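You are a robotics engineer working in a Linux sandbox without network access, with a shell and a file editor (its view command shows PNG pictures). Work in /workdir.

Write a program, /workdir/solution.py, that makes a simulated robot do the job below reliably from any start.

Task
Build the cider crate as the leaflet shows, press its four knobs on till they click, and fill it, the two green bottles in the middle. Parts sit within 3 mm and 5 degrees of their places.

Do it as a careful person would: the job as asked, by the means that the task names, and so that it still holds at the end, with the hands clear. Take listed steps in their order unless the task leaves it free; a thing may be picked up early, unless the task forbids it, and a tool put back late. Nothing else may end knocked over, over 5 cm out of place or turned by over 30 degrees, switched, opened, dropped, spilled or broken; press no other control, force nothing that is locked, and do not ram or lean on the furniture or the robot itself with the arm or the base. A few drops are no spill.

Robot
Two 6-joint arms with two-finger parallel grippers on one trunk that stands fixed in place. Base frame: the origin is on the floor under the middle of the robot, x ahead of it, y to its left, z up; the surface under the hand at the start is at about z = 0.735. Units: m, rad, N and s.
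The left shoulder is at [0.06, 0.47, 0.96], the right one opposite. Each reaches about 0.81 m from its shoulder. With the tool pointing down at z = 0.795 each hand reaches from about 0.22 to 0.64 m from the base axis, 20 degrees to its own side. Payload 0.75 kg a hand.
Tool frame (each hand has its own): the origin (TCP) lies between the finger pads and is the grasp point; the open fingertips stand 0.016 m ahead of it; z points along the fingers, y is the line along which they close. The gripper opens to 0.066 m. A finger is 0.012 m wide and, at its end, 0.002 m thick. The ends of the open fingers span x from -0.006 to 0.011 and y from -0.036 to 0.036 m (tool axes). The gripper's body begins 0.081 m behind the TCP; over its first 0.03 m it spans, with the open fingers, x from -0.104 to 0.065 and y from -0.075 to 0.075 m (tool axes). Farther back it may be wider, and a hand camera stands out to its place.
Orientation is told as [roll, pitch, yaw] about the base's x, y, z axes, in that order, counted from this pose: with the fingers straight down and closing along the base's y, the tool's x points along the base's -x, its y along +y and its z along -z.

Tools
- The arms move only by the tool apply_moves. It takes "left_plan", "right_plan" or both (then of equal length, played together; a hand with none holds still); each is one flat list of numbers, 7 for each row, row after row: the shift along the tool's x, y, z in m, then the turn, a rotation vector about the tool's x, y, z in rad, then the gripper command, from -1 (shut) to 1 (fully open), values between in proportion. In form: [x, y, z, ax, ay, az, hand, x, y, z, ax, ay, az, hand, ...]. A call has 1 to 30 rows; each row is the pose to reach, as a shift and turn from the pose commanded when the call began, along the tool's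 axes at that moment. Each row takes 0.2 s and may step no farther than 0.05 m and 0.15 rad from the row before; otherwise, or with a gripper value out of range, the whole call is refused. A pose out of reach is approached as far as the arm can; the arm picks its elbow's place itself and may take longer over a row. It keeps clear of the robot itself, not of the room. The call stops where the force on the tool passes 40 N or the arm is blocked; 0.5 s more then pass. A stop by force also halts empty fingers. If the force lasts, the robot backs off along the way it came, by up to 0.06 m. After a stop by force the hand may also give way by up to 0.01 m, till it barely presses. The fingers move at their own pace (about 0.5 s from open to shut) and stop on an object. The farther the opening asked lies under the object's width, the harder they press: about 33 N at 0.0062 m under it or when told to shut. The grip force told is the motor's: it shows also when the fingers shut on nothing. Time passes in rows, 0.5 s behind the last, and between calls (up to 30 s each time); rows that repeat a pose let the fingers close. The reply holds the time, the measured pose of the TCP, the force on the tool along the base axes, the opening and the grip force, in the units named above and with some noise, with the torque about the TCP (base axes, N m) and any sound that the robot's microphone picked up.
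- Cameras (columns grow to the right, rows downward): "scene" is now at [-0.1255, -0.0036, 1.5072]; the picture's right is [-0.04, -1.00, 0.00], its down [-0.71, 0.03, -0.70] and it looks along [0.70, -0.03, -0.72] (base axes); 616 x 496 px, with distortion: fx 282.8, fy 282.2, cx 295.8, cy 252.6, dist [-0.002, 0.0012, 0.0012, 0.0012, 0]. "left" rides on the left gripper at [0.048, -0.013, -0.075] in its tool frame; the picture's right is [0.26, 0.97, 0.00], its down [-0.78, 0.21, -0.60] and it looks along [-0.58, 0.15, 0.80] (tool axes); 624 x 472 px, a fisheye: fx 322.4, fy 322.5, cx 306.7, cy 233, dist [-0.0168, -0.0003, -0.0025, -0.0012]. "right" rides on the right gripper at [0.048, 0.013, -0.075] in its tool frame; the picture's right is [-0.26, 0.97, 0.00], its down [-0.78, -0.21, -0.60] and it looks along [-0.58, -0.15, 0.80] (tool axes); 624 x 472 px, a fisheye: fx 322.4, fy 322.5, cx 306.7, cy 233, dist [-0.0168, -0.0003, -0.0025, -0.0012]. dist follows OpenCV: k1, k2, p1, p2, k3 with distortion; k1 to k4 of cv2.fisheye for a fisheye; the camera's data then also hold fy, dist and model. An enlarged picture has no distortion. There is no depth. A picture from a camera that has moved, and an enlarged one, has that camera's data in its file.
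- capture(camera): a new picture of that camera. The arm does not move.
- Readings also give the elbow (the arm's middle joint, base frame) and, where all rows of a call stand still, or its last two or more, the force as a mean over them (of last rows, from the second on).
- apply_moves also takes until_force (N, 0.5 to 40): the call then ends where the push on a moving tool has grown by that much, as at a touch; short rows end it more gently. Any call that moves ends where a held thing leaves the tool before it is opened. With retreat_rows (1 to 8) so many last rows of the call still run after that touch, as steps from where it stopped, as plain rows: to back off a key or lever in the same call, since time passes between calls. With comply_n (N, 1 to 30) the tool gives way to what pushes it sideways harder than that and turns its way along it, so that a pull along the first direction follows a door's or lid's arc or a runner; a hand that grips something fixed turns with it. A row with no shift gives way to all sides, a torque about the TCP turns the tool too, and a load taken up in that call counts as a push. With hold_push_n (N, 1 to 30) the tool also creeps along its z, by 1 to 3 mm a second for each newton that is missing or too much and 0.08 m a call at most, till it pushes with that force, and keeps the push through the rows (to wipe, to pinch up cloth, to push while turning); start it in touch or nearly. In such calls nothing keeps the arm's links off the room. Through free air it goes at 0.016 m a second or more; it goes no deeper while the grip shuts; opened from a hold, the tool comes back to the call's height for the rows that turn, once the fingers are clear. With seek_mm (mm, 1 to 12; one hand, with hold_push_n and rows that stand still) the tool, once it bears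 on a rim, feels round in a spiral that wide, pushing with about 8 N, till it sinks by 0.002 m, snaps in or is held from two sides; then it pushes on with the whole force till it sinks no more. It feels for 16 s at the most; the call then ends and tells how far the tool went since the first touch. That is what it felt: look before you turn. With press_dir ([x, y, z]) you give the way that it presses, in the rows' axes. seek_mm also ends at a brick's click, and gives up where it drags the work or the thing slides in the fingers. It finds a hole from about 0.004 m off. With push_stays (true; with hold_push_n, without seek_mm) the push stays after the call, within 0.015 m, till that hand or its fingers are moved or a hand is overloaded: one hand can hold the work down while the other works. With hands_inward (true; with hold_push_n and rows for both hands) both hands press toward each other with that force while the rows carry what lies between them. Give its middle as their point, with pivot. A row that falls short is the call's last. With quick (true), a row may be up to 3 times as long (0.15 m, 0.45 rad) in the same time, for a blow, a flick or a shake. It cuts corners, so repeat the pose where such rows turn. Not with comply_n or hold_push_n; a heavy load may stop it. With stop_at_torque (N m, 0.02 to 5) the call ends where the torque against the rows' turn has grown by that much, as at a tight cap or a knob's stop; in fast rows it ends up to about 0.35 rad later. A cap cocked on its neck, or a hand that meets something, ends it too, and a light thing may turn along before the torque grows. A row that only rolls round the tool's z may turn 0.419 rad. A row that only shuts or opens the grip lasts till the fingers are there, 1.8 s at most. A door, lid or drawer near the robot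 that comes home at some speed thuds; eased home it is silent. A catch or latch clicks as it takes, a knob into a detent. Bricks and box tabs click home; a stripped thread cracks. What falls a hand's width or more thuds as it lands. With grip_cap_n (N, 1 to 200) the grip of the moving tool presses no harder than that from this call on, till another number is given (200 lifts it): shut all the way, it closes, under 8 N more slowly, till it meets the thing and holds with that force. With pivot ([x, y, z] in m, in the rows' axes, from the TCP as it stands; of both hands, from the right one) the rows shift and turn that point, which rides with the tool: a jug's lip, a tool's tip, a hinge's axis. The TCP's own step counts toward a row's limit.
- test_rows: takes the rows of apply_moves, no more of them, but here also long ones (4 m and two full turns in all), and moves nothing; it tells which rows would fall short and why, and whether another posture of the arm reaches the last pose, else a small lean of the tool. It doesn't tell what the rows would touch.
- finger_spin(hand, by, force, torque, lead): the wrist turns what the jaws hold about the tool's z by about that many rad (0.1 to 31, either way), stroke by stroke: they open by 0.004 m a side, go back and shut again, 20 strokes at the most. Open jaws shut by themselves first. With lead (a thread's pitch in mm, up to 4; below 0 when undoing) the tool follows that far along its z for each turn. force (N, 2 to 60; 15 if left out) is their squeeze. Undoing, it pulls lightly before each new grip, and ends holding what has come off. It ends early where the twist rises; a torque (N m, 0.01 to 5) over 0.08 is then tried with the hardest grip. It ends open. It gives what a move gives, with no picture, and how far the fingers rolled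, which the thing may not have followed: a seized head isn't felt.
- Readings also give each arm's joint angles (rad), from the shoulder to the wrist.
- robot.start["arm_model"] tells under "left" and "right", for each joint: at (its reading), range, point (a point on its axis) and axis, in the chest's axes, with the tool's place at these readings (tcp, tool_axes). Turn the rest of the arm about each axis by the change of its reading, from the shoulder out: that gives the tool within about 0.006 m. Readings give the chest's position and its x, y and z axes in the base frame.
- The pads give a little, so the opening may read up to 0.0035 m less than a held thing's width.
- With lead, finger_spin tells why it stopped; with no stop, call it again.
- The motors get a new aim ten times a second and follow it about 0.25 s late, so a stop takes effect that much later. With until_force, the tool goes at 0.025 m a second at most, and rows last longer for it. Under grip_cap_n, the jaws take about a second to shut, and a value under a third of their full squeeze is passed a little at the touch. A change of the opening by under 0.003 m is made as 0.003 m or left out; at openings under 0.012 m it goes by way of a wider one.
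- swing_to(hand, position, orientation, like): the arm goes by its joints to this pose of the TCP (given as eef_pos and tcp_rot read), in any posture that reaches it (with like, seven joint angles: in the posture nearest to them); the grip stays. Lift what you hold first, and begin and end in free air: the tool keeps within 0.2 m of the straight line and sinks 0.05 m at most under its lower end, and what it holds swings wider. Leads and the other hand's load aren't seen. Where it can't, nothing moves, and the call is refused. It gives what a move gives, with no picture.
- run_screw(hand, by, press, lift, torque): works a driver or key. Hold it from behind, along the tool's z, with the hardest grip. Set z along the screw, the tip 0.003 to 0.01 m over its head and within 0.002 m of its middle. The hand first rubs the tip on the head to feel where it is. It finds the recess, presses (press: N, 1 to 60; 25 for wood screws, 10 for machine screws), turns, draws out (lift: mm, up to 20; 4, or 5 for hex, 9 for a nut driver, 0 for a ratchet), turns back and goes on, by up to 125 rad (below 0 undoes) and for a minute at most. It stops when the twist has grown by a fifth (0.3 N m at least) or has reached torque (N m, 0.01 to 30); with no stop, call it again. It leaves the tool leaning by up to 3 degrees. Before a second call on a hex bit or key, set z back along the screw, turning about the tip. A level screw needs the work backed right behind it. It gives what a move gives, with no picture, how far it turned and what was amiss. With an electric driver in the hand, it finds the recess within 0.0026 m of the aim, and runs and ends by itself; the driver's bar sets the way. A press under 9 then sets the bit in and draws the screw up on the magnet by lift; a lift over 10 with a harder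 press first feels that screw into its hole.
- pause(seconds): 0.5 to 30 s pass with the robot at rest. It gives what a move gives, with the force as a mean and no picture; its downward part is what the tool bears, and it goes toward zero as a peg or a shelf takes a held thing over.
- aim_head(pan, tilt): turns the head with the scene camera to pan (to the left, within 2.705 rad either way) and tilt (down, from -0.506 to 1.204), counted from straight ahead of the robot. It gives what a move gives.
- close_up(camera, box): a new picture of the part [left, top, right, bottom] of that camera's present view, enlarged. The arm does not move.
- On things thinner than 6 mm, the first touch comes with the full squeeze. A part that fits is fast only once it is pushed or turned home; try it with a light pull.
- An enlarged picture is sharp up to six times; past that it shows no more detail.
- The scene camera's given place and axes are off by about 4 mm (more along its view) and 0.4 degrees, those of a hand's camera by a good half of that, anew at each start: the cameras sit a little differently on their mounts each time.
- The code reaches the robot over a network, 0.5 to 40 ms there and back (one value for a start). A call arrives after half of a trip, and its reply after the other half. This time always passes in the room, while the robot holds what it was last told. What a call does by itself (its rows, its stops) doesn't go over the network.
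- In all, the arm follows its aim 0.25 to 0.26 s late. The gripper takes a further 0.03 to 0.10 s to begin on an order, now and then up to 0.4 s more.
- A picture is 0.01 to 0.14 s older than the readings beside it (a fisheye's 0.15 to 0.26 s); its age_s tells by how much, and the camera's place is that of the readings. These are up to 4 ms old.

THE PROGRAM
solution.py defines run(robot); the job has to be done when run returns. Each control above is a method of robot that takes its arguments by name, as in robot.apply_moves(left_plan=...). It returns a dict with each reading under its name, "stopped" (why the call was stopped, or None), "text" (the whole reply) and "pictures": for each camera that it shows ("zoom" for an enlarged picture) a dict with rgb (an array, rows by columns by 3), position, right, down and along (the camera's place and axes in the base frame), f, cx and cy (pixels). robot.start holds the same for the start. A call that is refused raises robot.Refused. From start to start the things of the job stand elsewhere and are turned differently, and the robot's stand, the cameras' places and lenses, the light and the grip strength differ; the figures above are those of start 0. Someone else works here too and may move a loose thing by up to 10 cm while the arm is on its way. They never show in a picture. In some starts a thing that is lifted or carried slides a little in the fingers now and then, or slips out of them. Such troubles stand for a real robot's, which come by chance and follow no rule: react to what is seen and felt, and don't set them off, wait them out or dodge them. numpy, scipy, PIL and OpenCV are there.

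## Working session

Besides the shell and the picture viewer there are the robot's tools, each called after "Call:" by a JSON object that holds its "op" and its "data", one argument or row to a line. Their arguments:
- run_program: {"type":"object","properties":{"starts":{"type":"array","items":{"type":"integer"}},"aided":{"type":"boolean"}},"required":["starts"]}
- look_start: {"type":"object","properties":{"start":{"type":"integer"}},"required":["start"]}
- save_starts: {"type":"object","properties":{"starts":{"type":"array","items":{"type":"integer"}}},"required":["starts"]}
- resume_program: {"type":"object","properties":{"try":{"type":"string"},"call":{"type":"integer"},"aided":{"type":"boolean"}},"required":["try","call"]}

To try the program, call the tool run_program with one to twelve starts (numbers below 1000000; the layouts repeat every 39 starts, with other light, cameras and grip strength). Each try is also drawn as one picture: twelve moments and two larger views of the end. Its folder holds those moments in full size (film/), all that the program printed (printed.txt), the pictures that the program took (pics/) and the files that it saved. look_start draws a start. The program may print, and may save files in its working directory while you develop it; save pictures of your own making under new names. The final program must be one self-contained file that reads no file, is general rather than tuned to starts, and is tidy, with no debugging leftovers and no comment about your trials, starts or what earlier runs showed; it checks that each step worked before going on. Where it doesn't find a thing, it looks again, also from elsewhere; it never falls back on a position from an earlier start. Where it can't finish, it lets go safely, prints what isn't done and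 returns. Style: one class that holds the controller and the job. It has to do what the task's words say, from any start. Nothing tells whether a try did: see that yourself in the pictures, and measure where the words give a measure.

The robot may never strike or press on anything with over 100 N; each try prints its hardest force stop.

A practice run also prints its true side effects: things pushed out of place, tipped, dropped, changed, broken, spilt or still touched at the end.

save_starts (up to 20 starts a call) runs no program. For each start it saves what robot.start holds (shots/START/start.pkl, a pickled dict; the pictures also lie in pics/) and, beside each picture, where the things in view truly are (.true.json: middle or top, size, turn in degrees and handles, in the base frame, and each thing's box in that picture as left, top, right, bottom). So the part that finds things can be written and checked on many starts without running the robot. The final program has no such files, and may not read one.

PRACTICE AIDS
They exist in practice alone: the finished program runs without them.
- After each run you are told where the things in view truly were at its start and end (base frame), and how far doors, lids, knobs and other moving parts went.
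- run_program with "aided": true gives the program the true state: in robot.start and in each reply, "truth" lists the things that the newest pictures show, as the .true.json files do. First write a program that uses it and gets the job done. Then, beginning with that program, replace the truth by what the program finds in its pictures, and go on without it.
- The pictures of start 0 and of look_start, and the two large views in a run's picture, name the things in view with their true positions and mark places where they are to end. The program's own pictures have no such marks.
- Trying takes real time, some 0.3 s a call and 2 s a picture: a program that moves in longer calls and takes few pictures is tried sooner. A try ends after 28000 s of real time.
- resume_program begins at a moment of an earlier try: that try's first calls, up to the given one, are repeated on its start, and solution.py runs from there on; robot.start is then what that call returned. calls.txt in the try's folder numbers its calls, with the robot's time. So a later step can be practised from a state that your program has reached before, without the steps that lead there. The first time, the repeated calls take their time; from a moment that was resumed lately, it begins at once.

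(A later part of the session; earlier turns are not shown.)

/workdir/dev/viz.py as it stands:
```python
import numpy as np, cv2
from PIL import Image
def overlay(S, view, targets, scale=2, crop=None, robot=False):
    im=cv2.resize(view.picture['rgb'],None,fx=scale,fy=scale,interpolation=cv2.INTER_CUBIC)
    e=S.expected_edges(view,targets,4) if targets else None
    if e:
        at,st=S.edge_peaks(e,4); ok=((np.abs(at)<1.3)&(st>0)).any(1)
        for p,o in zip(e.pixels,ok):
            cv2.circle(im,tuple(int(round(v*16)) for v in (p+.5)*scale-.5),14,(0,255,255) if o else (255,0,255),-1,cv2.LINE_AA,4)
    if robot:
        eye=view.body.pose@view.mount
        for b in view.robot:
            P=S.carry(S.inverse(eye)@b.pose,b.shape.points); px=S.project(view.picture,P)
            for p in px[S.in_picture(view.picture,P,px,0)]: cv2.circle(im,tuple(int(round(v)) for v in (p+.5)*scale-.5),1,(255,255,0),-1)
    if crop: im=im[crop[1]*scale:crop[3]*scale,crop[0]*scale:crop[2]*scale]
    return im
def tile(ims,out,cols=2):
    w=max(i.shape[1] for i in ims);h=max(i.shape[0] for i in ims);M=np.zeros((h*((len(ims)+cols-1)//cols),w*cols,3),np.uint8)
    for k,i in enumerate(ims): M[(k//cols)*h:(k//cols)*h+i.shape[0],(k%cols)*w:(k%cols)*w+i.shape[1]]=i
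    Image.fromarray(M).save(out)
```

```bash
cd /workdir; cat src/p3_arms.py src/p4_kit.py
```

```text
# ---------------------------------------------------------------- arms

UPPER_ARM, FOREARM, HAND, CRANK = 0.3059, 0.300, 0.1997, 0.1957
FULL_OPENING = 0.066
FARTHEST = 0.592                        # from shoulder to wrist
EASY_BURDEN, TOP_BURDEN = 10.0, 10.7    # N m; past the second the shoulder's motor cannot lift
JOINT_LOW = np.array([-2.0, -1.6, 0.3, -2.4, 0.22, -2.9])
JOINT_HIGH = np.array([2.0, 1.2, 2.7, 2.4, 2.1, 2.9])
STIFFNESS = np.array([43.0, 265.0, 227.0, 10.4, 37.0, 10.4])        # N m per rad

# An arm's errors: six joint offsets, a shift of its base, a lasting offset of the tool, and a
# passing one that holds only near the posture and load at which it was seen.
ERROR_SPREAD = np.array([0.02, 0.025, 0.03, 0.05, 0.05, 0.05] + [0.005] * 3 +
                        [0.003] * 3 + [0.03] * 3 + [0.0012] * 3 + [0.005] * 3)
PASSING = slice(15, 21)


def link_poses(arm, joints):
    """Poses of upper arm, forearm and tool, as the joint readings have them."""
    q = np.moveaxis(joints, -1, 0)
    swing = about(2, q[0])
    upper, fore = swing @ about(1, q[1] + CRANK), swing @ about(1, q[1] + q[2])
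    tool = fore @ about(2, q[3]) @ about(1, q[4]) @ about(2, q[5])
    elbow = arm.shoulder + UPPER_ARM * upper[..., 2]
    return (pose(arm.shoulder, upper), pose(elbow, fore),
            pose(elbow + FOREARM * fore[..., 2] + HAND * tool[..., 2], tool))


def wrist_of(arm, tools):
    return tools[..., :3, 3] - HAND * tools[..., :3, 2] - arm.shoulder


def joints_of(arm, tools):
    """The joint readings at which the tool reads these poses; the arm stretches if out of reach."""
    x, y, z = np.moveaxis(wrist_of(arm, tools), -1, 0)
    square = x * x + y * y + z * z
    bend = np.arccos(np.clip((square - UPPER_ARM ** 2 - FOREARM ** 2) / (2 * UPPER_ARM * FOREARM), -1, 1))
    lean = (np.arctan2(np.hypot(x, y), z) -
            np.arctan2(FOREARM * np.sin(bend), UPPER_ARM + FOREARM * np.cos(bend)))
    swing = np.arctan2(y, x)
    m = (about(2, swing) @ about(1, lean + bend)).swapaxes(-1, -2) @ tools[..., :3, :3]
    return np.stack([swing, lean - CRANK, bend + CRANK, np.arctan2(m[..., 1, 2], m[..., 0, 2]),
                     np.arccos(np.clip(m[..., 2, 2], -1, 1)),
                     np.arctan2(m[..., 2, 1], -m[..., 2, 0])], -1)


def true_tool(arm, joints, errors):
    tool = link_poses(arm, joints + errors[:6])[2]
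    return shifted(tool, errors[6:9]) @ untwist(errors[9:15] + errors[PASSING])


def joints_for(arm, tools):
    """The joint readings at which the tool truly has these poses, as far as its errors are known."""
    errors = arm.errors
    tools = shifted(tools, -errors[6:9]) @ inverse(untwist(errors[9:15] + errors[PASSING]))
    return joints_of(arm, tools) - errors[:6]


def error_slopes(arm):
    """How the tool's true pose, along its own axes, depends on the arm's errors."""
    back = inverse(true_tool(arm, arm.joints, arm.errors))
    return np.array([twist(back @ true_tool(arm, arm.joints, arm.errors + 1e-6 * change))
                     for change in np.eye(len(arm.errors))]).T / 1e-6


def joint_lag(arm, joints, headings, load):
    """How far the aim must lead the joints to bear gravity, friction and a load (N, downward)."""
    _, fore, tool = link_poses(arm, joints)
    nudged = link_poses(arm, joints[:, None] + 1e-6 * np.eye(6))[2]
    lever = (nudged[..., 2, 3] - tool[:, None, 2, 3]) / 1e-6
    hand_out = -lever[:, 2] - FOREARM * length(fore[:, :2, 2])
    outer = -lever[:, 2] - 0.7 * hand_out
    whole = lever[:, 2] - lever[:, 1] + 0.55 * outer + 0.035 * hand_out
    sag = lever * (0, 0, 0, 0.029, 0.018, 0)
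    sag[:, 1], sag[:, 2] = -0.042 * whole - 0.004, 0.022 - 0.105 * outer
    friction = np.tile((0.0017, 0.006, 0.006, 0.0027, 0.0032, 0.0025), (len(joints), 1))
    friction[:, 1] += 0.020 * whole + 0.4 * abs(load * lever[:, 1]) / STIFFNESS[1] * (load > 0)
    return sag + headings * friction + load * lever / STIFFNESS


def gentle_joints(arm, frame, goal, span):
    """Joint readings that bring a frame on the tool close to its goal, sparing stiff joints.

    Turning the shoulder or elbow back through its friction jolts the hand, so the wrist makes
    up for them where a little height and tilt are the only price. span weighs the heading.
    """
    joints = joints_for(arm, goal @ inverse(frame))
    nearby = [true_tool(arm, joints + 1e-6 * change, arm.errors) @ frame for change in np.eye(6)]
    slopes = np.array([(*(near - goal)[:3, 3], *turn_of(near @ inverse(goal))) for near in nearby])
    slopes = (slopes * (1, 1, 0.4, 0.06, 0.06, span)).T / 1e-6
    options = []
    for shoulder, elbow in product((False, True), repeat=2):
        still = np.array([False, shoulder, elbow, False, False, False])
        change = still * (arm.joints - joints)
        change[~still] = np.linalg.lstsq(slopes[:, ~still], -slopes @ change, rcond=None)[0]
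        reversing = (joints + change - arm.joints) * arm.headings < -1e-6
        jolt = reversing[1:3] @ (0.001, 0.0005) + 0.02 * np.abs(joints + change - arm.joints)[1:3].sum()
        options.append((length(slopes @ change) + jolt, joints + change))
    return min(options, key=lambda option: option[0])[1]


def burden(arm, tools, load):
    """The moment on the shoulder, from the arm's own weight and from a load in N."""
    wrist = wrist_of(arm, tools)
    out = length(wrist[..., :2])
    bend = np.arccos(np.minimum(length(wrist) / (UPPER_ARM + FOREARM), 1))
    elbow = UPPER_ARM * np.sin(np.arctan2(out, wrist[..., 2]) - bend)
    tip = out + HAND * (tools[..., :2, 2] * wrist[..., :2]).sum(-1) / out
    return 8.47 * elbow + 7.52 * out + (3.92 + load) * tip - 0.11


def stretch(arm, tools, load):
    """The cost of reaching so far with a load: 0 when easy, infinite when it is too much."""
    away, moment = length(wrist_of(arm, tools)), burden(arm, tools, load)
    cost = (np.maximum(away - 0.55, 0) / 0.024) ** 2 + (np.maximum(moment - EASY_BURDEN, 0) / 0.4) ** 2
    return np.where((away < FARTHEST) & (moment < TOP_BURDEN), cost, np.inf)


def strain(arm, tools, load):
    """How awkward tool poses are for an arm, by their reach and by the ends of the joints' ranges."""
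    joints = joints_for(arm, tools)
    slack = np.minimum(joints - JOINT_LOW, JOINT_HIGH - joints)
    tight = np.clip(1 - slack / (0.3, 0.2, 0.3, 1.3, 0.35, 1.2), 0, None)
    too_straight = joints[..., 2] < CRANK + 0.4
    return np.where((slack.min(-1) < 0) | too_straight, np.inf, (tight ** 2).sum(-1) + stretch(arm, tools, load))


def tool_at(place, yaw, lean=0.0):
    """A tool pose whose fingers lean from straight down toward the heading yaw."""
    return pose(place, about(2, yaw) @ about(1, -np.asarray(lean)) @ DOWN)


def sweep(arm, start, end, step):
    """Tool poses from one pose to another, by the way round that the wrist can roll."""
    bearings = [np.arctan2(*wrist_of(arm, tool)[1::-1]) for tool in (start, end)]
    rolls = [wrap(yaw_of(tool) - bearing) for tool, bearing in zip((start, end), bearings)]
    spin = rolls[1] + bearings[1] - rolls[0] - bearings[0]
    rest = turn_of(start[:3, :3].T @ about(2, -spin) @ end[:3, :3])
    shift = end[:3, 3] - start[:3, 3]
    count = int(np.ceil(max(length(shift), 0.22 * np.hypot(spin, length(rest)), 1e-6) / step))
    share = np.arange(1, count + 1)[:, None] / count
    return pose(start[:3, 3] + share * shift,
                about(2, share[:, 0] * spin) @ start[:3, :3] @ turn(share * rest))


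def within_reach(arm, tools, reach):
    """The poses, drawn in level toward the shoulder wherever the wrist would be too far out."""
    wrist = wrist_of(arm, tools)
    allowed = np.sqrt(np.maximum(reach ** 2 - wrist[..., 2] ** 2, 0.01))
    excess = np.maximum(length(wrist[..., :2]) - allowed, 0)
    return shifted(tools, -excess[..., None] * unit(wrist * (1, 1, 0)))


def within_strength(arm, tools, load):
    """The poses, drawn in level toward the shoulder wherever it could not lift the load."""
    too_much = burden(arm, tools, load) > TOP_BURDEN - 0.02
    for _ in range(3):
        excess = too_much * (burden(arm, tools, load) - TOP_BURDEN + 0.3) / 25
        tools = shifted(tools, -excess[..., None] * unit(wrist_of(arm, tools) * (1, 1, 0)))
    return tools


def slowed(arm, joints):
    """Rows of joint readings, with more put in wherever a burdened shoulder has to rise."""
    rows = [arm.joints]
    for row in joints:
        step = row - rows[-1]
        spare = TOP_BURDEN + 0.2 - burden(arm, link_poses(arm, rows[-1])[2], arm.load)
        count = 1 + int(max(-step[1], 0) / max(0.02 * spare, 0.005))
        rows += [row - step * k / count for k in reversed(range(count))]
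    return np.array(rows[1:])


# ---------------------------------------------------------------- room to move

MARGINS = np.array([0.0, 0.002, 0.004, 0.008, 0.014, 0.022])
CROWDING = np.array([np.inf, 3.0, 1.5, 0.7, 0.3, 0.1, 0.0])     # cost by the number of margins kept


def solids(form):
    """Point sets whose hulls together cover a shape; cones come in slices."""
    angle = np.linspace(0, 2 * np.pi, 12, endpoint=False)
    circle = 1.02 * np.column_stack([np.cos(angle), np.sin(angle), 0 * angle])
    result = []
    for corners in form.corners:
        lower, upper = corners[0::2], corners[1::2]
        count = 1 + int(length((upper - lower)[:, :2]).max() / 0.01)
        result += [np.vstack([lower + (upper - lower) * (k + j) / count for j in (0, 1)])
                   for k in range(count)]
    for x, y, z0, z1, r0, r1 in form.cones[:, :6]:
        count = 1 + int(min(abs(r1 - r0), z1 - z0) / 0.004)
        rims = [(x, y, z0 + (z1 - z0) * k / count) + (r0 + (r1 - r0) * k / count) * circle
                for k in range(count + 1)]
        result += [np.vstack(pair) for pair in zip(rims, rims[1:])]
    return result


def height_maps(bodies):
    """For each of the margins, the height below which a point comes too near to a body."""
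    top = np.zeros(MAP_SIZE, np.float32)
    pieces = [carry(body.pose, solid) for body in bodies for solid in solids(body.shape)]
    for piece in sorted(pieces, key=lambda points: points[:, 2].max()):
        cells = np.rint(16 * (piece[:, 1::-1] - MAP_CORNER[::-1]) / CELL).astype(np.int32)
        cv2.fillConvexPoly(top, cv2.convexHull(cells), piece[:, 2].max(), shift=4)
    maps = []
    for margin in MARGINS:
        disc = cv2.getStructuringElement(cv2.MORPH_ELLIPSE, (2 * round(margin / CELL) + 1,) * 2)
        maps.append(np.maximum(cv2.dilate(top, disc) + 0.3 * margin, TABLE - 0.001))
    return np.array(maps)


def read_map(maps, points):
    cells = np.rint((points[..., :2] - MAP_CORNER) / CELL).astype(int)
    return maps[..., cells[..., 0].clip(0, MAP_SIZE[0] - 1), cells[..., 1].clip(0, MAP_SIZE[1] - 1)]


def crowding(maps, points):
    """Cost of how near each set of points comes to the bodies: infinite where it touches one."""
    return CROWDING[(points[..., 2] > read_map(maps, points)).all(-1).sum(0)]


def skin(form, spacing=0.012):
    """Points all over a shape's surface, close enough that no post can pass between them."""
    points = [form.points[::2]]
    for corners, face in product(form.corners, BLOCK_FACES):
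        a, b, c, d = corners[face]
        u, v = (np.linspace(0, 1, 2 + int(length(side) / spacing))[:, None] for side in (b - a, c - a))
        near, far = a + u * (b - a), c + u * (d - c)
        points.append((near + v[:, None] * (far - near)).reshape(-1, 3))
    points = np.concatenate(points)
    return points[np.unique(np.rint(points / (spacing / 2)), axis=0, return_index=True)[1]]


@lru_cache(maxsize=None)
def hand_skin(opening_mm):
    return skin(hand_shape(opening_mm))


def arm_points(arm, tools, opening):
    """Points of the hand and along the forearm's underside, for each pose of the tool."""
    fore = link_poses(arm, joints_for(arm, tools) + arm.errors[:6])[1]
    under = [(0.036, y, z) for y in (-0.025, 0, 0.025) for z in np.linspace(0.1, FOREARM + 0.03, 12)]
    return np.concatenate([carry(tools, hand_skin(round(1000 * opening))), carry(fore, under)], -2)


# ---------------------------------------------------------------- the kit and its leaflet

def part(count, width=0.0, weight=0.0, top=0.0, grip=0.0, offsets=(0,), leans=(0,), room=(0, 0)):
    """How many there are, and how to handle one.

    width: where it is gripped; weight: in N; top: its height; grip: the height that the
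    fingertips reach down to; offsets along it and leans (degrees): the grips to choose from;
    room: half length and width of the patch that the hand needs round it.
    """
    return Record(**locals())


SLAT_LEANS = (0, 10, 20, 30, 40)
KIT = {
    "leaflet": part(1),
    "rack": part(1),
    "crate": part(1, 0.006, 2.8, BOARD_TOP, 0.044, (0, -0.018, -0.03), (0, 12, 24, 35, 42, 48, 54)),
    "divider": part(2, 0.006, 0.2, DIVIDER_HEIGHT, 0.036, (-0.022, 0.022, -0.036, 0.036),
                    (0, 12, 24, 36), (0.07, 0.05)),
    "short": part(4, SLAT_WIDTH, 0.2, SLAT_HEIGHT, 0.004, (0, -0.03, 0.03, -0.042, 0.042),
                  SLAT_LEANS, (0.03, 0.06)),
    "long": part(4, SLAT_WIDTH, 0.3, SLAT_HEIGHT, 0.004, (0, -0.03, 0.03, -0.064, 0.064),
                 SLAT_LEANS, (0.03, 0.06)),
    "knob": part(4, 2 * KNOB_RADIUS, 0.1, KNOB_HEIGHT, 0.005, (0,), (0, 12, 24, 34, 42), (0.04, 0.04)),
    "bottle": part(6, 0.028, 3.9, BOTTLE_HEIGHT, 0.145, (0,), (0, 10, 20, 30, 38, 45, 52), (0.04, 0.04)),
}
FINGER_ROOM = 0.014                     # how much wider than a thing the fingers open round it
HOVER = 0.016                           # how high a thing waits above where it will first touch
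WALL_TOP = FLOOR_TOP + 4 * SLAT_HEIGHT

# The leaflet's steps: kind, the height it rests at, the heights at which it meets its guides,
# and its places (x, y, yaw) in the crate.
SHORT_SIDES = [(x, 0, np.pi / 2) for x in (-POST_X, POST_X)]
LONG_SIDES = [(0, y, 0) for y in (-POST_Y, POST_Y)]
STEPS = [
    ("divider", FLOOR_TOP, (BOARD_TOP, BOARD_TOP - 0.03), [(x, 0, np.pi / 2) for x in (-SLOT_X, SLOT_X)]),
    ("short", FLOOR_TOP, (POST_TOP,), SHORT_SIDES),
    ("long", FLOOR_TOP + SLAT_HEIGHT, (POST_TOP,), LONG_SIDES),
    ("short", FLOOR_TOP + 2 * SLAT_HEIGHT, (POST_TOP,), SHORT_SIDES),
    ("long", FLOOR_TOP + 3 * SLAT_HEIGHT, (POST_TOP,), LONG_SIDES),
    ("knob", WALL_TOP, (POST_TOP,), list(product((-POST_X, POST_X), (-POST_Y, POST_Y), (0,)))),
    ("bottle", FLOOR_TOP, (WALL_TOP,), list(product((-CELL_X, 0, CELL_X), (-CELL_Y, CELL_Y), (0,)))),
]
SITES = [Record(step=step, kind=kind, pose=upright(x, y, level, yaw), name=(step, x, y),
                entries=[rim - level for rim in rims],
                glass=("brown" if x else "green") if kind == "bottle" else None)
         for step, (kind, level, rims, places) in enumerate(STEPS) for x, y, yaw in places]

# What it costs, in the units of strain, to handle a thing once more.
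HANDLING = {"crate": 4.0, "short": 2.0, "long": 2.0, "knob": 2.0, "bottle": 3.0}
HOPELESS = 100.0
HEAVY = 2.0                             # N


def grips_for(kind):
    """The tool poses, in a thing's own frame, at which it may be held, and what each costs."""
    spec = KIT[kind]
    offset, lean = (grid.ravel() for grid in np.meshgrid(spec.offsets, np.radians(spec.leans)))
    tips = np.column_stack([offset, 0 * offset, spec.grip + 0.005 * np.sin(lean)])
    tools = tool_at(tips, 0.0, lean) @ pose((-0.0035, 0, -0.016))
    tools[:, 0, 3] += 0.011 * np.sin(lean)
    return tools, (10 + 15 * spec.weight) * np.abs(offset) + 1.5 * lean ** 2


def turns_of(kind):
    """The turns about its upright axis that leave a thing looking the same."""
    count = 24 if kind in ROUND else 2
    return upright(0, 0, 0, np.linspace(0, 2 * np.pi, count, endpoint=False))


def all_grips(kind):
    """The tool poses for every turn (rows) and grip (columns) of a thing, and the grips' costs."""
    grips, costs = grips_for(kind)
    return turns_of(kind)[:, None] @ grips, costs


def room_in_crate(kind, where, step):
    """For all grips on a thing in the crate, the cost of the hand's want of room at that step."""
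    frame = upright(0.5, 0, TABLE)
    built = [body_of(SHAPES[site.glass or site.kind], frame @ site.pose) for site in SITES if site.step < step]
    hand = hand_skin(round(1000 * (KIT[kind].width + FINGER_ROOM)))
    maps = height_maps([body_of(SHAPES["crate"], frame), *built])
    return crowding(maps, carry(frame @ where @ all_grips(kind)[0], hand))


def rough_effort(arm, kind, places, room, rise, tops=None):
    """The least cost of holding a thing above each of many places, by reach and by tall things."""
    grips, costs = all_grips(kind)
    usable = np.isfinite(costs + room) & np.ones(grips.shape[:2], bool)
    tools = raised(places, rise)[:, None] @ grips[usable]
    costs = (np.broadcast_to(costs + room, usable.shape)[usable] + stretch(arm, tools, KIT[kind].weight) +
             (np.maximum(0.34 - length(wrist_of(arm, tools)), 0) / 0.05) ** 2)
    if tops is not None:
        palms = carry(tools, [(-0.02, 0, -0.1)])[..., 0, :]
        low = (tops < palms[..., 2].min() - rise - 0.04).astype(np.uint8)
        costs[CELL * read_map(cv2.distanceTransform(low, cv2.DIST_L2, 5), palms) < 0.095] = np.inf
    return costs.min(-1, initial=HOPELESS)


def alike(a, b, distance):
    """Whether two poses of the crate are much the same, either way round."""
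    return length((a - b)[:3, 3]) < distance and abs(wrap(yaw_of(a) - yaw_of(b), np.pi)) < 9 * distance


def footprint(form, frames, half=None):
    """Middles, axes and half sizes of a shape's outline on the table, or of a patch round it."""
    half = (form.high - form.low)[:2] / 2 if half is None else np.array(half)
    return carry(frames, [form.middle])[..., 0, :2], frames[..., :2, :2], half + 0.006


def overlap(many, one):
    (middles, axes, half), (middle, other_axes, other_half) = many, one
    gap, mixed = middles - middle, np.abs(axes.swapaxes(-1, -2) @ other_axes)
    return ((np.abs(np.einsum("...i,...ij->...j", gap, axes)) < half + mixed @ other_half).all(-1) &
            (np.abs(gap @ other_axes) < other_half + half @ mixed).all(-1))


def in_the_way(thing, frames, other):
    """At which of the frames a thing would overlap another, or leave no room to grip either."""
    mine = footprint(thing.shape, frames), footprint(thing.shape, frames, KIT[thing.kind].room)
    theirs = footprint(other.shape, other.pose), footprint(other.shape, other.pose, KIT[other.kind].room)
    return overlap(mine[0], theirs[0]) | overlap(mine[1], theirs[0]) | overlap(mine[0], theirs[1])


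def spots_on(table, form, spacing, headings):
    """A grid of poses at which a shape stands wholly on the table."""
    grid = np.meshgrid(np.arange(0.24, 0.6, spacing), np.arange(-0.7, 0.7, spacing),
                       np.arange(headings) * np.pi / headings)
    frames = upright(grid[0].ravel(), grid[1].ravel(), TABLE, grid[2].ravel())
    corners = carry(frames, np.where(CORNERS, form.high, form.low))
    return frames[read_map(table, corners).min(-1) > 0.008]
```

```bash
cd /workdir; cat dev/dbg.py dev/x3.py dev/kin.py dev/mk.py dev/lg
```

```text
import os, pickle, sys, time, traceback
sys.path.insert(0, '/workdir/dev')
import viz
np.set_printoptions(precision=1, suppress=True, linewidth=200)
S = Record(**globals())
LOG = open('log.txt', 'w', buffering=1)
MOVES = open('moves.pkl', 'wb')
def sc(r, t): return '%d/%d %.2f' % (np.trace(r.found[id(t)]), np.trace(r.expected[id(t)]), agreement(r, t))
def mm(a): return np.round(1e3*np.asarray(a), 1)
def where(T): return '(%.4f %.4f %.4f yaw %.1f tilt %.1f)' % (*T[:3,3], np.degrees(yaw_of(T)), np.degrees(min(tilt_of(T), np.pi-tilt_of(T))))
class Spy:
    def __init__(s, r): s.r = r; s.start = r.start; s.Refused = r.Refused; s.n = 0; s.last = r.start; s.spent = 0
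    def __getattr__(s, name):
        def f(**k):
            s.n += 1; t = time.time(); out = getattr(s.r, name)(**k); s.spent += time.time() - t
            if 'time' in out: s.last = out
            if out.get('stopped'): print('   !! call', s.n, name, 'STOPPED', out['stopped'], file=LOG)
            for line in out.get('text', '').split('\n'):
                if any(w in line.lower() for w in ('sound', 'heard', 'microphone', 'click', 'thud')): print('   ~~ call', s.n, line, [k for k in out if not k.startswith(('left', 'right'))], file=LOG)
            return out
        return f
class Debug(CrateBuilder):
    def __init__(s, robot): super().__init__(Spy(robot)); s.t0 = time.time()
    def say(s, *a): print('[%d %.0fs]' % (s.robot.n, s.robot.last['time']), *a, file=LOG)
    def send(s, arm, commands, **options):
        q = arm.joints; r = super().send(arm, commands, **options)
        pickle.dump(dict(n=s.robot.n, arm=arm.name, q0=q, q=arm.joints, aims=joints_of(arm, np.array(commands)), F=arm.force, T=r[arm.name+'_torque'], load=arm.load, stopped=r['stopped'], opening=arm.opening, grip=r[arm.name+'_gripper_force']), MOVES); MOVES.flush()
        return r
    def follow(s, arm, joints, free=True, push=0.0):
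        r = super().follow(arm, joints, free, push); T = true_tool(arm, np.array(joints[-1]), arm.errors)
        s.say('     ', arm.name[0], len(joints), 'rows' if free else 'ROWS', 'z %.1f' % (1e3*(arm.hand.pose[2,3]-TABLE)), 'miss', mm(arm.hand.pose[:3,3]-T[:3,3]), mm(turn_of(arm.hand.pose @ inverse(T))), 'F', arm.force, 'open %.1f' % (1e3*arm.opening), *(['push', push] if push else []))
        return r
    def lower(s, arm, frame, goal, stops, span):
        n = s.robot.n; h = super().lower(arm, frame, goal, stops, span); here = arm.hand.pose @ frame
        s.say('    lower', s.robot.n - n, 'calls, ends', mm((here-goal)[:3,3]), mm(turn_of(here @ inverse(goal))))
        return h
    def look(s, arm, beliefs=(), scene=None):
        h = arm.hand.pose; bodies = [x for x in s.parts() if any(x is b.body or x is b.base for b in beliefs)]; old = [b.pose for b in bodies]
        before = pickle.dumps((s.things, s.arms, s.head, s.crate, arm.name, beliefs)); r = super().look(arm, beliefs, scene)
        pickle.dump((before, [v.picture for v in r.views]), open('look_%04d.pkl' % s.robot.n, 'wb'))
        bad = [t.kind + ' ' + sc(r, t) for t in s.parts() if refuted(r, t)]
        s.say('    look', arm.name[0], 'hand', mm(arm.hand.pose[:3,3]-h[:3,3]), mm(turn_of(arm.hand.pose @ inverse(h))), sc(r, arm.hand),
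              'all %d/%d' % (np.trace(sum(r.found.values())), np.trace(sum(r.expected.values()))), *(['REFUTED', bad] if bad else []))
        for b, o in zip(bodies, old):
            s.say('         ', b.kind, mm((b.pose-o)[:3,3]), mm(turn_of(b.pose @ inverse(o))), 'sd', mm(np.sqrt(np.diag(r.scatter[id(b)]))[:3]), sc(r, b))
        if bodies: s.measured = beliefs[0].body.pose
        viz.tile([viz.overlay(S, v, s.parts() + [arm.hand], 1) for v in r.views], 'look_%04d.jpg' % s.robot.n, len(r.views))
        return r
    def transfer(s, way):
        s.say('WAY', way.arm.name, way.thing.kind, way.site.name if way.site else '-', 'cost %.1f lean %.0f' % (way.cost, 180-np.degrees(tilt_of(way.grip))), where(way.thing.pose), where(way.goal))
        super().transfer(way)
        if way.site:
            e = inverse(s.crate.pose @ way.site.pose) @ s.measured
            s.say('PLACED', way.thing.kind, mm(e[:3,3]), 'tilt %.1f' % np.degrees(tilt_of(e)))
    def press(s, arm):
        try: super().press(arm)
        finally: s.say('PRESSED', s.snapped, 'knob %.1f' % (1e3*(arm.held.pose[2,3]-s.crate.pose[2,3]-WALL_TOP)))
    def recover(s):
        try: super().recover()
        except Exception as e: s.say('TROUBLE in recover', repr(e)); raise
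    def table_views(s):
        before = pickle.dumps((s.things, s.arms, s.head, s.crate)); v = super().table_views()
        pickle.dump((before, [x.picture for x in v]), open('table_%04d.pkl' % s.robot.n, 'wb')); return v
    def keep(s): pickle.dump({k: v for k, v in vars(s).items() if k != 'robot' and not callable(v)}, open('state_%04d.pkl' % s.robot.n, 'wb'))
    def advance(s):
        s.keep()
        try: super().advance()
        except Exception as e: s.say('TROUBLE', repr(e)); raise
    def load(s, f):
        vars(s).update(pickle.load(open(f, 'rb'))); s.robot.n = int(f[-8:-4]); s.t0 = time.time()
        s.site_grips = {site.name: grips_in_crate(site.kind, site.pose, site.step) for site in SITES}
        for t in s.things: t.shape = SHAPES[t.glass or t.kind]
        ride_along(s.things)
    def survey(s):
        old = list(s.things); P = [t.pose for t in old]
        try: super().survey()
        finally: s.say('SURVEY head', mm(twist(inverse(s.head_belief.expected) @ s.head.pose)), 'new', [(t.kind, where(t.pose)) for t in s.things if not any(t is o for o in old)] if old else len(s.things), 'gone', [(o.kind, where(p)) for o, p in zip(old, P) if not any(t is o for t in s.things)],
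                       'moved', [(o.kind, mm((o.pose-p)[:2,3]).tolist()) for o, p in zip(old, P) if length((o.pose-p)[:2,3]) > .003 and not o.carrier], 'missing', s.missing())
    def end(s):
        print(*['  %s %s %s %s' % (t.kind, t.glass or '', t.site or '', where(t.pose)) for t in s.things], sep='\n', file=open('things.txt', 'w'))
        print('real %.0f s, in calls %.0f s; open sites %d' % (time.time()-s.t0, s.robot.spent, len(s.open_sites())))
RESUME = None
def run(robot):
    b=Debug(robot)
    try:
        if RESUME: b.load('/workdir/runs/'+RESUME)
        print('END', b.work())
        b.keep()
    except Exception: print(traceback.format_exc()[-700:])
    finally: b.end()
"planner on a layout, with perfect arms and no vision"
import sys,pickle,time; sys.path[:0]=['/workdir/dev']
from sol import *
def w(T): return '(%.3f %.3f %.0f)'%(*T[:2,3],np.degrees(yaw_of(T)))
class Kin(CrateBuilder):
    def __init__(s,n):
        st=pickle.load(open(f'/workdir/shots/{n}/start.pkl','rb')); super().__init__(Record(start=st)); s.log=[]
        L,table=pickle.load(open(f'/workdir/lay/{n}.pkl','rb')); s.table=table.astype(np.float32)
        for k,g,P in L:
            if n>11 and k=='leaflet': continue
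            o=body_of(SHAPES[g or k],P,k); o.glass=g
            if k=='knob' and n>11 and (P[1,3]>-.05 or any(overlap(footprint(o.shape,P),footprint(t.shape,t.pose)) for t in s.things)): continue
            s.things.append(o)
        s.crate=s.all_of('crate')[0]; rng=np.random.default_rng(n)
        if n>11:
            o=body_of(SHAPES['leaflet'],upright(.67,s.crate.pose[1,3],TABLE,-np.pi/2),'leaflet')
            while any(overlap(footprint(o.shape,shifted(o.pose,(-.01,0,0))),footprint(t.shape,t.pose)) for t in s.things): o.pose[0,3]+=.01
            s.things.append(o)
        while len(s.all_of('knob'))<4:
            o=body_of(SHAPES['knob'],upright(rng.uniform(.28,.46),rng.uniform(-.5,-.2),TABLE),'knob')
            if read_map(s.table,o.pose[:3,3])>.04 and not any(overlap(footprint(o.shape,o.pose,(.02,.02)),footprint(t.shape,t.pose)) for t in s.things): s.things.append(o)
        for a in s.arms.values(): s.follow(a,[joints_for(a,s.rest_pose(a))])
    def follow(s,arm,joints,free=True,push=0):
        arm.joints=np.array(joints[-1]); arm.opening=KIT[arm.held.kind].width if arm.held else arm.grip; arm.reading=link_poses(arm,arm.joints)[2]; s.update_links(arm)
    def lower(s,arm,frame,goal,stops,span): s.follow(arm,[joints_for(arm,goal@inverse(frame))]); return 0
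    def set_grip(s,arm,o): arm.grip=o; arm.opening=o or s.way.spec.width
    def press(s,knob): knob.pressed=True
    def rehearse(s,st,lim):
        t=time.time(); r=super().rehearse(st,lim); s.log.append('{%s=%.0f %.0fs}'%(w(st),r,time.time()-t)); return r
    def look(s,arm,beliefs=(),scene=None): return Record(found={id(t):99*np.eye(3) for t in s.things},expected={id(t):99*np.eye(3) for t in s.things})
    def pick(s,way):
        s.way=way; lean=np.degrees(np.pi-tilt_of(way.grip)); a=way.arm
        far=max(length(wrist_of(a,T)) for T in (raised(way.thing.pose@way.grip,.03),raised(way.goal@way.grip,way.rise)))
        tag=(way.thing.kind[:2] if way.site else way.thing.kind.upper())
        s.log.append('%s%s%.0f:%.1f'%(tag,'<>'[a.name=='right'],lean,way.cost)+('' if way.site else w(way.thing.pose)+w(way.goal))+('!%.3f'%far if far>.583 else '')+('~slide' if burden(a,way.thing.pose@way.grip,s.weight(way.thing))>TOP_BURDEN else ''))
        s.worst=max(getattr(s,'worst',0),way.cost); super().pick(way)
if __name__=='__main__':
  for n in map(int,sys.argv[1:]):
    t=time.time(); b=Kin(n); k=0
    try:
        while b.open_sites() and k<45: b.advance(); k+=1
    except RuntimeError as e: b.log.append('FAIL '+str(e)+' '+str(b.open_sites()[0].kind))
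    print(n,'%.0fs'%(time.time()-t),k,'worst %.1f'%getattr(b,'worst',0),' '.join(b.log),flush=True)
"concatenate the parts into dev/sol.py (importable) ; with args: also write solution.py with the extra dev files appended"
import sys,glob
src=''.join(open(f).read() for f in sorted(glob.glob('/workdir/src/p*.py')))
open('/workdir/dev/sol.py','w').write(src)
if len(sys.argv)>1:
    open('/workdir/solution.py','w').write(src+''.join('\n\n'+open(f'/workdir/dev/{n}.py').read() for n in sys.argv[1:] if n!='final'))
#!/bin/bash
# usage: dev/lg RUN_startN from to [pattern-to-drop] [width]
d=$(ls -d /workdir/runs/$1* | head -1)
awk -v a=$2 -v b=$3 '{ if (match($0,/^\[[0-9]+/)) n=substr($0,2,RLENGTH-1)+0; if (n>=a && n<=b) print }' $d/log.txt | sed -E 's/ +/ /g; s/\[ /[/g; s/ \]/]/g; s/\(left hand\).*//; s/\(right hand\).*//; s/ tilt 0.0//g; s/ 0.7350//g; s/ yaw//g' | grep -vE "${4:-^$}" | cut -c1-${5:-150}
```

```bash
cd /workdir; sed -n 1,290p src/p1_geometry.py
```

```text
"""Build the cider crate with two soft arms, guided by a model that is fitted to the pictures.

Every part has a model made of blocks and cones. The same models predict the edges that a
camera should see (to measure poses), and tell whether a hand has room (to plan moves).
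Lengths are in metres, angles in radians; a pose is a 4 x 4 matrix in the base frame.
"""
from copy import copy, deepcopy
from functools import lru_cache
from itertools import product
from types import SimpleNamespace as Record

import cv2
import numpy as np
from scipy.optimize import linear_sum_assignment
from scipy.spatial.transform import Rotation

TABLE = 0.735
HANDS = ("left", "right")
UP = np.array([0.0, 0.0, 1.0])
DOWN = np.diag([-1.0, 1.0, -1.0])       # tool axes at roll = pitch = yaw = 0
EDGE_NOISE = 1.5                        # pixels; generous, since neighbouring samples err alike

# The kit. A part's origin is the middle of its underside, its x runs along its length.
FLOOR_TOP, BOARD_TOP, POST_TOP = 0.014, 0.0735, 0.100
POST_X, POST_Y, SLOT_X, CELL_X, CELL_Y = 0.110, 0.076, 0.034, 0.068, 0.034
SLAT_WIDTH, SLAT_HEIGHT = 0.022, 0.018
SLAT_LENGTH = {"long": 0.246, "short": 0.178}
DIVIDER_HEIGHT, RACK_BED = 0.060, 0.008
KNOB_HEIGHT, KNOB_RADIUS = 0.024, 0.011
BOTTLE_HEIGHT, BOTTLE_RADIUS = 0.169, 0.0276

# Rough colours in top light; only the sense of the step across an edge is relied on.
RED, WOOD, POST, GREEN = (106, 70, 70), (222, 196, 142), (190, 143, 95), (88, 155, 118)
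WHITE, YELLOW, HOLE = (225, 225, 228), (222, 190, 70), (30, 25, 18)
GOLD, BRASS = (225, 192, 105), (165, 125, 50)
BROWN_GLASS, GREEN_GLASS, RACK, METAL = (66, 34, 26), (42, 72, 40), (125, 88, 58), (48, 48, 56)


# ---------------------------------------------------------------- poses

def turn(vector):
    return Rotation.from_rotvec(np.asarray(vector, float)).as_matrix()


def turn_of(matrix):
    return Rotation.from_matrix(matrix[:3, :3]).as_rotvec()


def about(axis, angles):
    """Rotations about the x (0), y (1) or z (2) axis."""
    angles = np.asarray(angles, float)
    a, b = (axis + 1) % 3, (axis + 2) % 3
    result = np.zeros(angles.shape + (3, 3))
    result[..., axis, axis] = 1
    result[..., a, a] = result[..., b, b] = np.cos(angles)
    result[..., b, a], result[..., a, b] = np.sin(angles), -np.sin(angles)
    return result


def pose(place=(0, 0, 0), axes=np.eye(3)):
    place = np.asarray(place, float)
    result = np.zeros(np.broadcast_shapes(place.shape[:-1], axes.shape[:-2]) + (4, 4))
    result[..., :3, :3], result[..., :3, 3], result[..., 3, 3] = axes, place, 1
    return result


def upright(x, y, z, yaw=0.0):
    return pose(np.stack(np.broadcast_arrays(x, y, z), -1), about(2, yaw))


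def inverse(a):
    return pose(-a[:3, :3].T @ a[:3, 3], a[:3, :3].T)


def carry(a, points):
    """Points of a frame in the frame above it; with many poses, all points for each of them."""
    place = a[:3, 3] if a.ndim == 2 else a[..., None, :3, 3]
    return np.asarray(points, float) @ a[..., :3, :3].swapaxes(-1, -2) + place


def shifted(a, by):
    return pose(a[..., :3, 3] + by, a[..., :3, :3])


def raised(a, by):
    return shifted(a, np.multiply.outer(by, UP))


def twist(a):
    return np.concatenate([a[:3, 3], turn_of(a)])


def untwist(six):
    return pose(six[:3], turn(six[3:]))


def yaw_of(a):
    """Heading of a pose, taken from its y axis so that it also holds for a leaning tool."""
    return np.arctan2(-a[..., 0, 1], a[..., 1, 1])


def tilt_of(a):
    return np.arccos(np.clip(a[2, 2], -1, 1))


def wrap(angle, period=2 * np.pi):
    return (angle + period / 2) % period - period / 2


def length(vectors):
    return np.linalg.norm(vectors, axis=-1)


def unit(vectors):
    return vectors / np.maximum(length(vectors), 1e-12)[..., None]


# ---------------------------------------------------------------- shapes

CORNERS = np.array(list(product((0, 1), repeat=3)))
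BLOCK_EDGES = [(a, b) for a in range(8) for b in range(a) if a ^ b in (1, 2, 4)]
BLOCK_FACES = [np.flatnonzero(CORNERS[:, axis] == side) for axis in range(3) for side in (0, 1)]


def block(low, high, colour):
    """A box between two opposite corners."""
    return np.where(CORNERS, np.maximum(low, high), np.minimum(low, high)).astype(float), colour


def wedge(first, second, colour):
    """A block between two level rectangles, each given as (x0, x1, y0, y1, z)."""
    ends = (first, second)
    return np.array([(ends[k][i], ends[k][2 + j], ends[k][4]) for i, j, k in CORNERS]), colour


def lathe(profile, colour, x=0.0, y=0.0):
    """A body round an upright axis, from (radius, height) points, as a list of cones."""
    return [(x, y, z0, max(z1, z0 + 1e-4), r0, r1, *colour)
            for (r0, z0), (r1, z1) in zip(profile, profile[1:])]


def shape(blocks=(), cones=()):
    """Collect blocks and cones with their face planes and with samples along their edges."""
    cones = np.array(cones, float).reshape(-1, 9)
    normals, offsets, points, tangents = [], [], [np.zeros((0, 3))], [np.zeros((0, 3))]
    for corners, _ in blocks:
        for face in BLOCK_FACES:
            a, b, c, d = corners[face]
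            normal = unit(np.cross(d - a, c - b))
            normal *= np.sign(normal @ (corners[face].mean(0) - corners.mean(0)))
            normals.append(normal)
            offsets.append((corners @ normal).max())
        for a, b in BLOCK_EDGES:
            span = corners[b] - corners[a]
            count = int(round(length(span) / 0.004))
            points.append(corners[a] + np.outer((np.arange(count) + 0.5) / max(count, 1), span))
            tangents.append(np.tile(unit(span), (count, 1)))
    rims = {(x, y, round(z, 3), r): z for x, y, z0, z1, r0, r1 in cones[:, :6]
            for z, r in ((z0, r0), (z1, r1)) if r > 0.002}
    for (x, y, _, radius), z in rims.items():
        angle = np.linspace(0, 2 * np.pi, int(10 + radius * 1100), endpoint=False)
        cos, sin, flat = np.cos(angle), np.sin(angle), np.zeros_like(angle)
        points.append(np.stack([x + radius * cos, y + radius * sin, z + flat], 1))
        tangents.append(np.stack([-sin, cos, flat], 1))
    points = np.concatenate(points)
    low, high = points.min(0), points.max(0)
    return Record(normals=np.reshape(normals, (-1, 6, 3)), offsets=np.reshape(offsets, (-1, 6)),
                  colours=np.array([colour for _, colour in blocks], float), cones=cones,
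                  corners=[corners for corners, _ in blocks], points=points,
                  tangents=np.concatenate(tangents), low=low, high=high,
                  middle=(low + high) / 2, radius=length(high - low) / 2 + 0.002)


def slat_shape(kind, colour):
    half, width = SLAT_LENGTH[kind] / 2, SLAT_WIDTH / 2
    holes = [cone for x in (0.013 - half, half - 0.013) for profile in
             ([(0, -0.0002), (0.0055, -0.0001)], [(0.0055, SLAT_HEIGHT), (0, SLAT_HEIGHT)])
             for cone in lathe(profile, HOLE, x)]
    return shape([block((-half, -width, 0), (half, width, SLAT_HEIGHT), colour)], holes)


def crate_shape():
    waist = BOARD_TOP - 0.030
    blocks = [block((-0.125, -0.09, 0), (0.125, 0.09, FLOOR_TOP), WOOD),
              block((-0.098, -0.003, FLOOR_TOP), (0.098, 0.003, waist), WOOD)]
    blocks += [block((a, -0.003, waist), (b, 0.003, BOARD_TOP), WOOD)
               for a, b in ((-0.098, -0.0376), (-0.0304, 0.0304), (0.0376, 0.098))]
    post = [(0.005, FLOOR_TOP), (0.005, POST_TOP - 0.004), (0.0025, POST_TOP), (0, POST_TOP)]
    return shape(blocks, [cone for x in (-POST_X, POST_X) for y in (-POST_Y, POST_Y)
                          for cone in lathe(post, POST, x, y)])


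def bottle_shape(colour):
    glass = [(0.026, 0), (BOTTLE_RADIUS, 0.003), (BOTTLE_RADIUS, 0.0985), (0.0144, 0.130),
             (0.0122, 0.140), (0.012, 0.1617)]
    cap = [(0, 0.1616), (0.0139, 0.1617), (0.0137, 0.1684), (0, BOTTLE_HEIGHT)]
    return shape(cones=lathe(glass, colour) + lathe(cap[:3], BRASS) + lathe(cap[2:], GOLD))


SHAPES = {
    "crate": crate_shape(),
    "long": slat_shape("long", WOOD),
    "short": slat_shape("short", GREEN),
    "divider": shape([block((-0.064, -0.003, 0.030), (0.064, 0.003, DIVIDER_HEIGHT), WHITE),
                      block((-0.064, -0.003, 0), (-0.0036, 0.003, 0.030), WHITE),
                      block((0.0036, -0.003, 0), (0.064, 0.003, 0.030), WHITE)]),
    "knob": shape(cones=lathe([(0, 0), (KNOB_RADIUS, 0), (KNOB_RADIUS, 0.0197),
                               (0.007, KNOB_HEIGHT), (0, KNOB_HEIGHT)], YELLOW)),
    "brown": bottle_shape(BROWN_GLASS),
    "green": bottle_shape(GREEN_GLASS),
    "rack": shape([block((-0.035, -0.048, 0), (0.035, 0.048, RACK_BED), RACK)] +
                  [block((x - 0.005, -0.043, RACK_BED), (x + 0.005, 0.043, 0.023), RACK)
                   for x in (-0.022, 0.022)]),
    "leaflet": shape([wedge((-0.211, 0.211, 0, 0.170, 0), (-0.211, 0.211, 0.162, 0.170, 0.26), WHITE)]),
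}


@lru_cache(maxsize=None)
def hand_shape(opening_mm):
    """The fingers, their rail, the wrist, the camera and its housing, in the tool frame."""
    blocks = [block((-0.024, -0.075, -0.115), (0.030, 0.075, -0.081), METAL),
              block((-0.024, -0.026, -0.215), (0.028, 0.026, -0.115), METAL),
              block((-0.106, -0.028, -0.135), (-0.024, 0.028, -0.081), METAL),
              block((0.030, -0.030, -0.115), (0.066, 0.030, -0.066), METAL)]
    sections = np.array([(-0.0014, 0.0085, 0, 0.0018, 0.016), (-0.0125, 0.020, 0.0017, 0.014, -0.030),
                         (-0.017, 0.024, 0.002, 0.036, -0.046), (-0.024, 0.027, 0.002, 0.042, -0.081)])
    sections[:, 2:4] += opening_mm / 2000
    fingers = [wedge(*(sections[k:k + 2] * (1, 1, side, side, 1)), METAL)
               for k in range(3) for side in (-1, 1)]
    form = shape(fingers + blocks)
    exact = form.points[:, 2] > -0.018      # only the fingers' ends are modelled well enough to fit
    form.points, form.tangents = form.points[exact], form.tangents[exact]
    return form


def link_shape(span, half_width):
    return shape([block((-half_width, -half_width, -0.03), (half_width, half_width, span), METAL)])


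def body_of(form, where, kind=None):
    """A rigid body. One with a carrier rides along with it, at its seat in the carrier's frame."""
    return Record(kind=kind, shape=form, pose=where, carrier=None, seat=None,
                  glass=None, site=None, moves=0, pressed=False)


def ride_along(bodies):
    for body in bodies:
        if body.carrier:
            body.pose = body.carrier.pose @ body.seat


def hit_shape(form, origin, rays):
    """Distance, shape-frame normal and colour where each ray first meets the shape."""
    depth = np.full(len(rays), np.inf)
    normal, colour = np.zeros((len(rays), 3)), np.zeros((len(rays), 3))
    index = np.arange(len(rays))
    with np.errstate(divide="ignore", invalid="ignore"):
        if len(form.normals):
            slope = (rays @ form.normals.reshape(-1, 3).T).reshape(len(rays), -1, 6)
            reach = (form.offsets - form.normals @ origin) / slope
            entries = np.where(slope < 0, reach, -np.inf)
            enter, leave = entries.max(2), np.where(slope >= 0, reach, np.inf).min(2)
            enter = np.where((enter < leave) & (enter > 0), enter, np.inf)
            best = enter.argmin(1)
            depth, colour = enter[index, best], form.colours[best]
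            normal = form.normals[best, entries[index, best].argmax(1)]
        if len(form.cones):
            x, y, z0, z1, r0, r1 = form.cones[:, :6].T
            flare = (r1 - r0) / (z1 - z0)
            ox, oy, radius = origin[0] - x, origin[1] - y, r0 + flare * (origin[2] - z0)
            dx, dy, dz = rays[:, :1], rays[:, 1:2], rays[:, 2:]
            a = dx * dx + dy * dy - (flare * dz) ** 2
            b = ox * dx + oy * dy - flare * dz * radius
            root = np.sqrt(b * b - a * (ox * ox + oy * oy - radius * radius))
            reach = np.stack([(-b - root) / a, (-b + root) / a])
            z = origin[2] + reach * dz
            reach = np.where((z >= z0) & (z <= z1) & (reach > 0), reach, np.inf).min(0)
            best = reach.argmin(1)
            reach = reach[index, best]
            nearer = np.flatnonzero(reach < depth)
            best = best[nearer]
            radial = unit(origin[:2] + reach[nearer, None] * rays[nearer, :2] - form.cones[best, :2])
            normal[nearer] = unit(np.column_stack([radial, -flare[best]]))
            depth[nearer], colour[nearer] = reach[nearer], form.cones[best, 6:]
    return depth, normal, colour


def cast(bodies, origin, rays):
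    """Distance, shaded colour and body number (-1: the table) that each ray meets first."""
    depth = np.where(rays[:, 2] < -1e-6, (TABLE - origin[2]) / np.minimum(rays[:, 2], -1e-6), 9.0)
```

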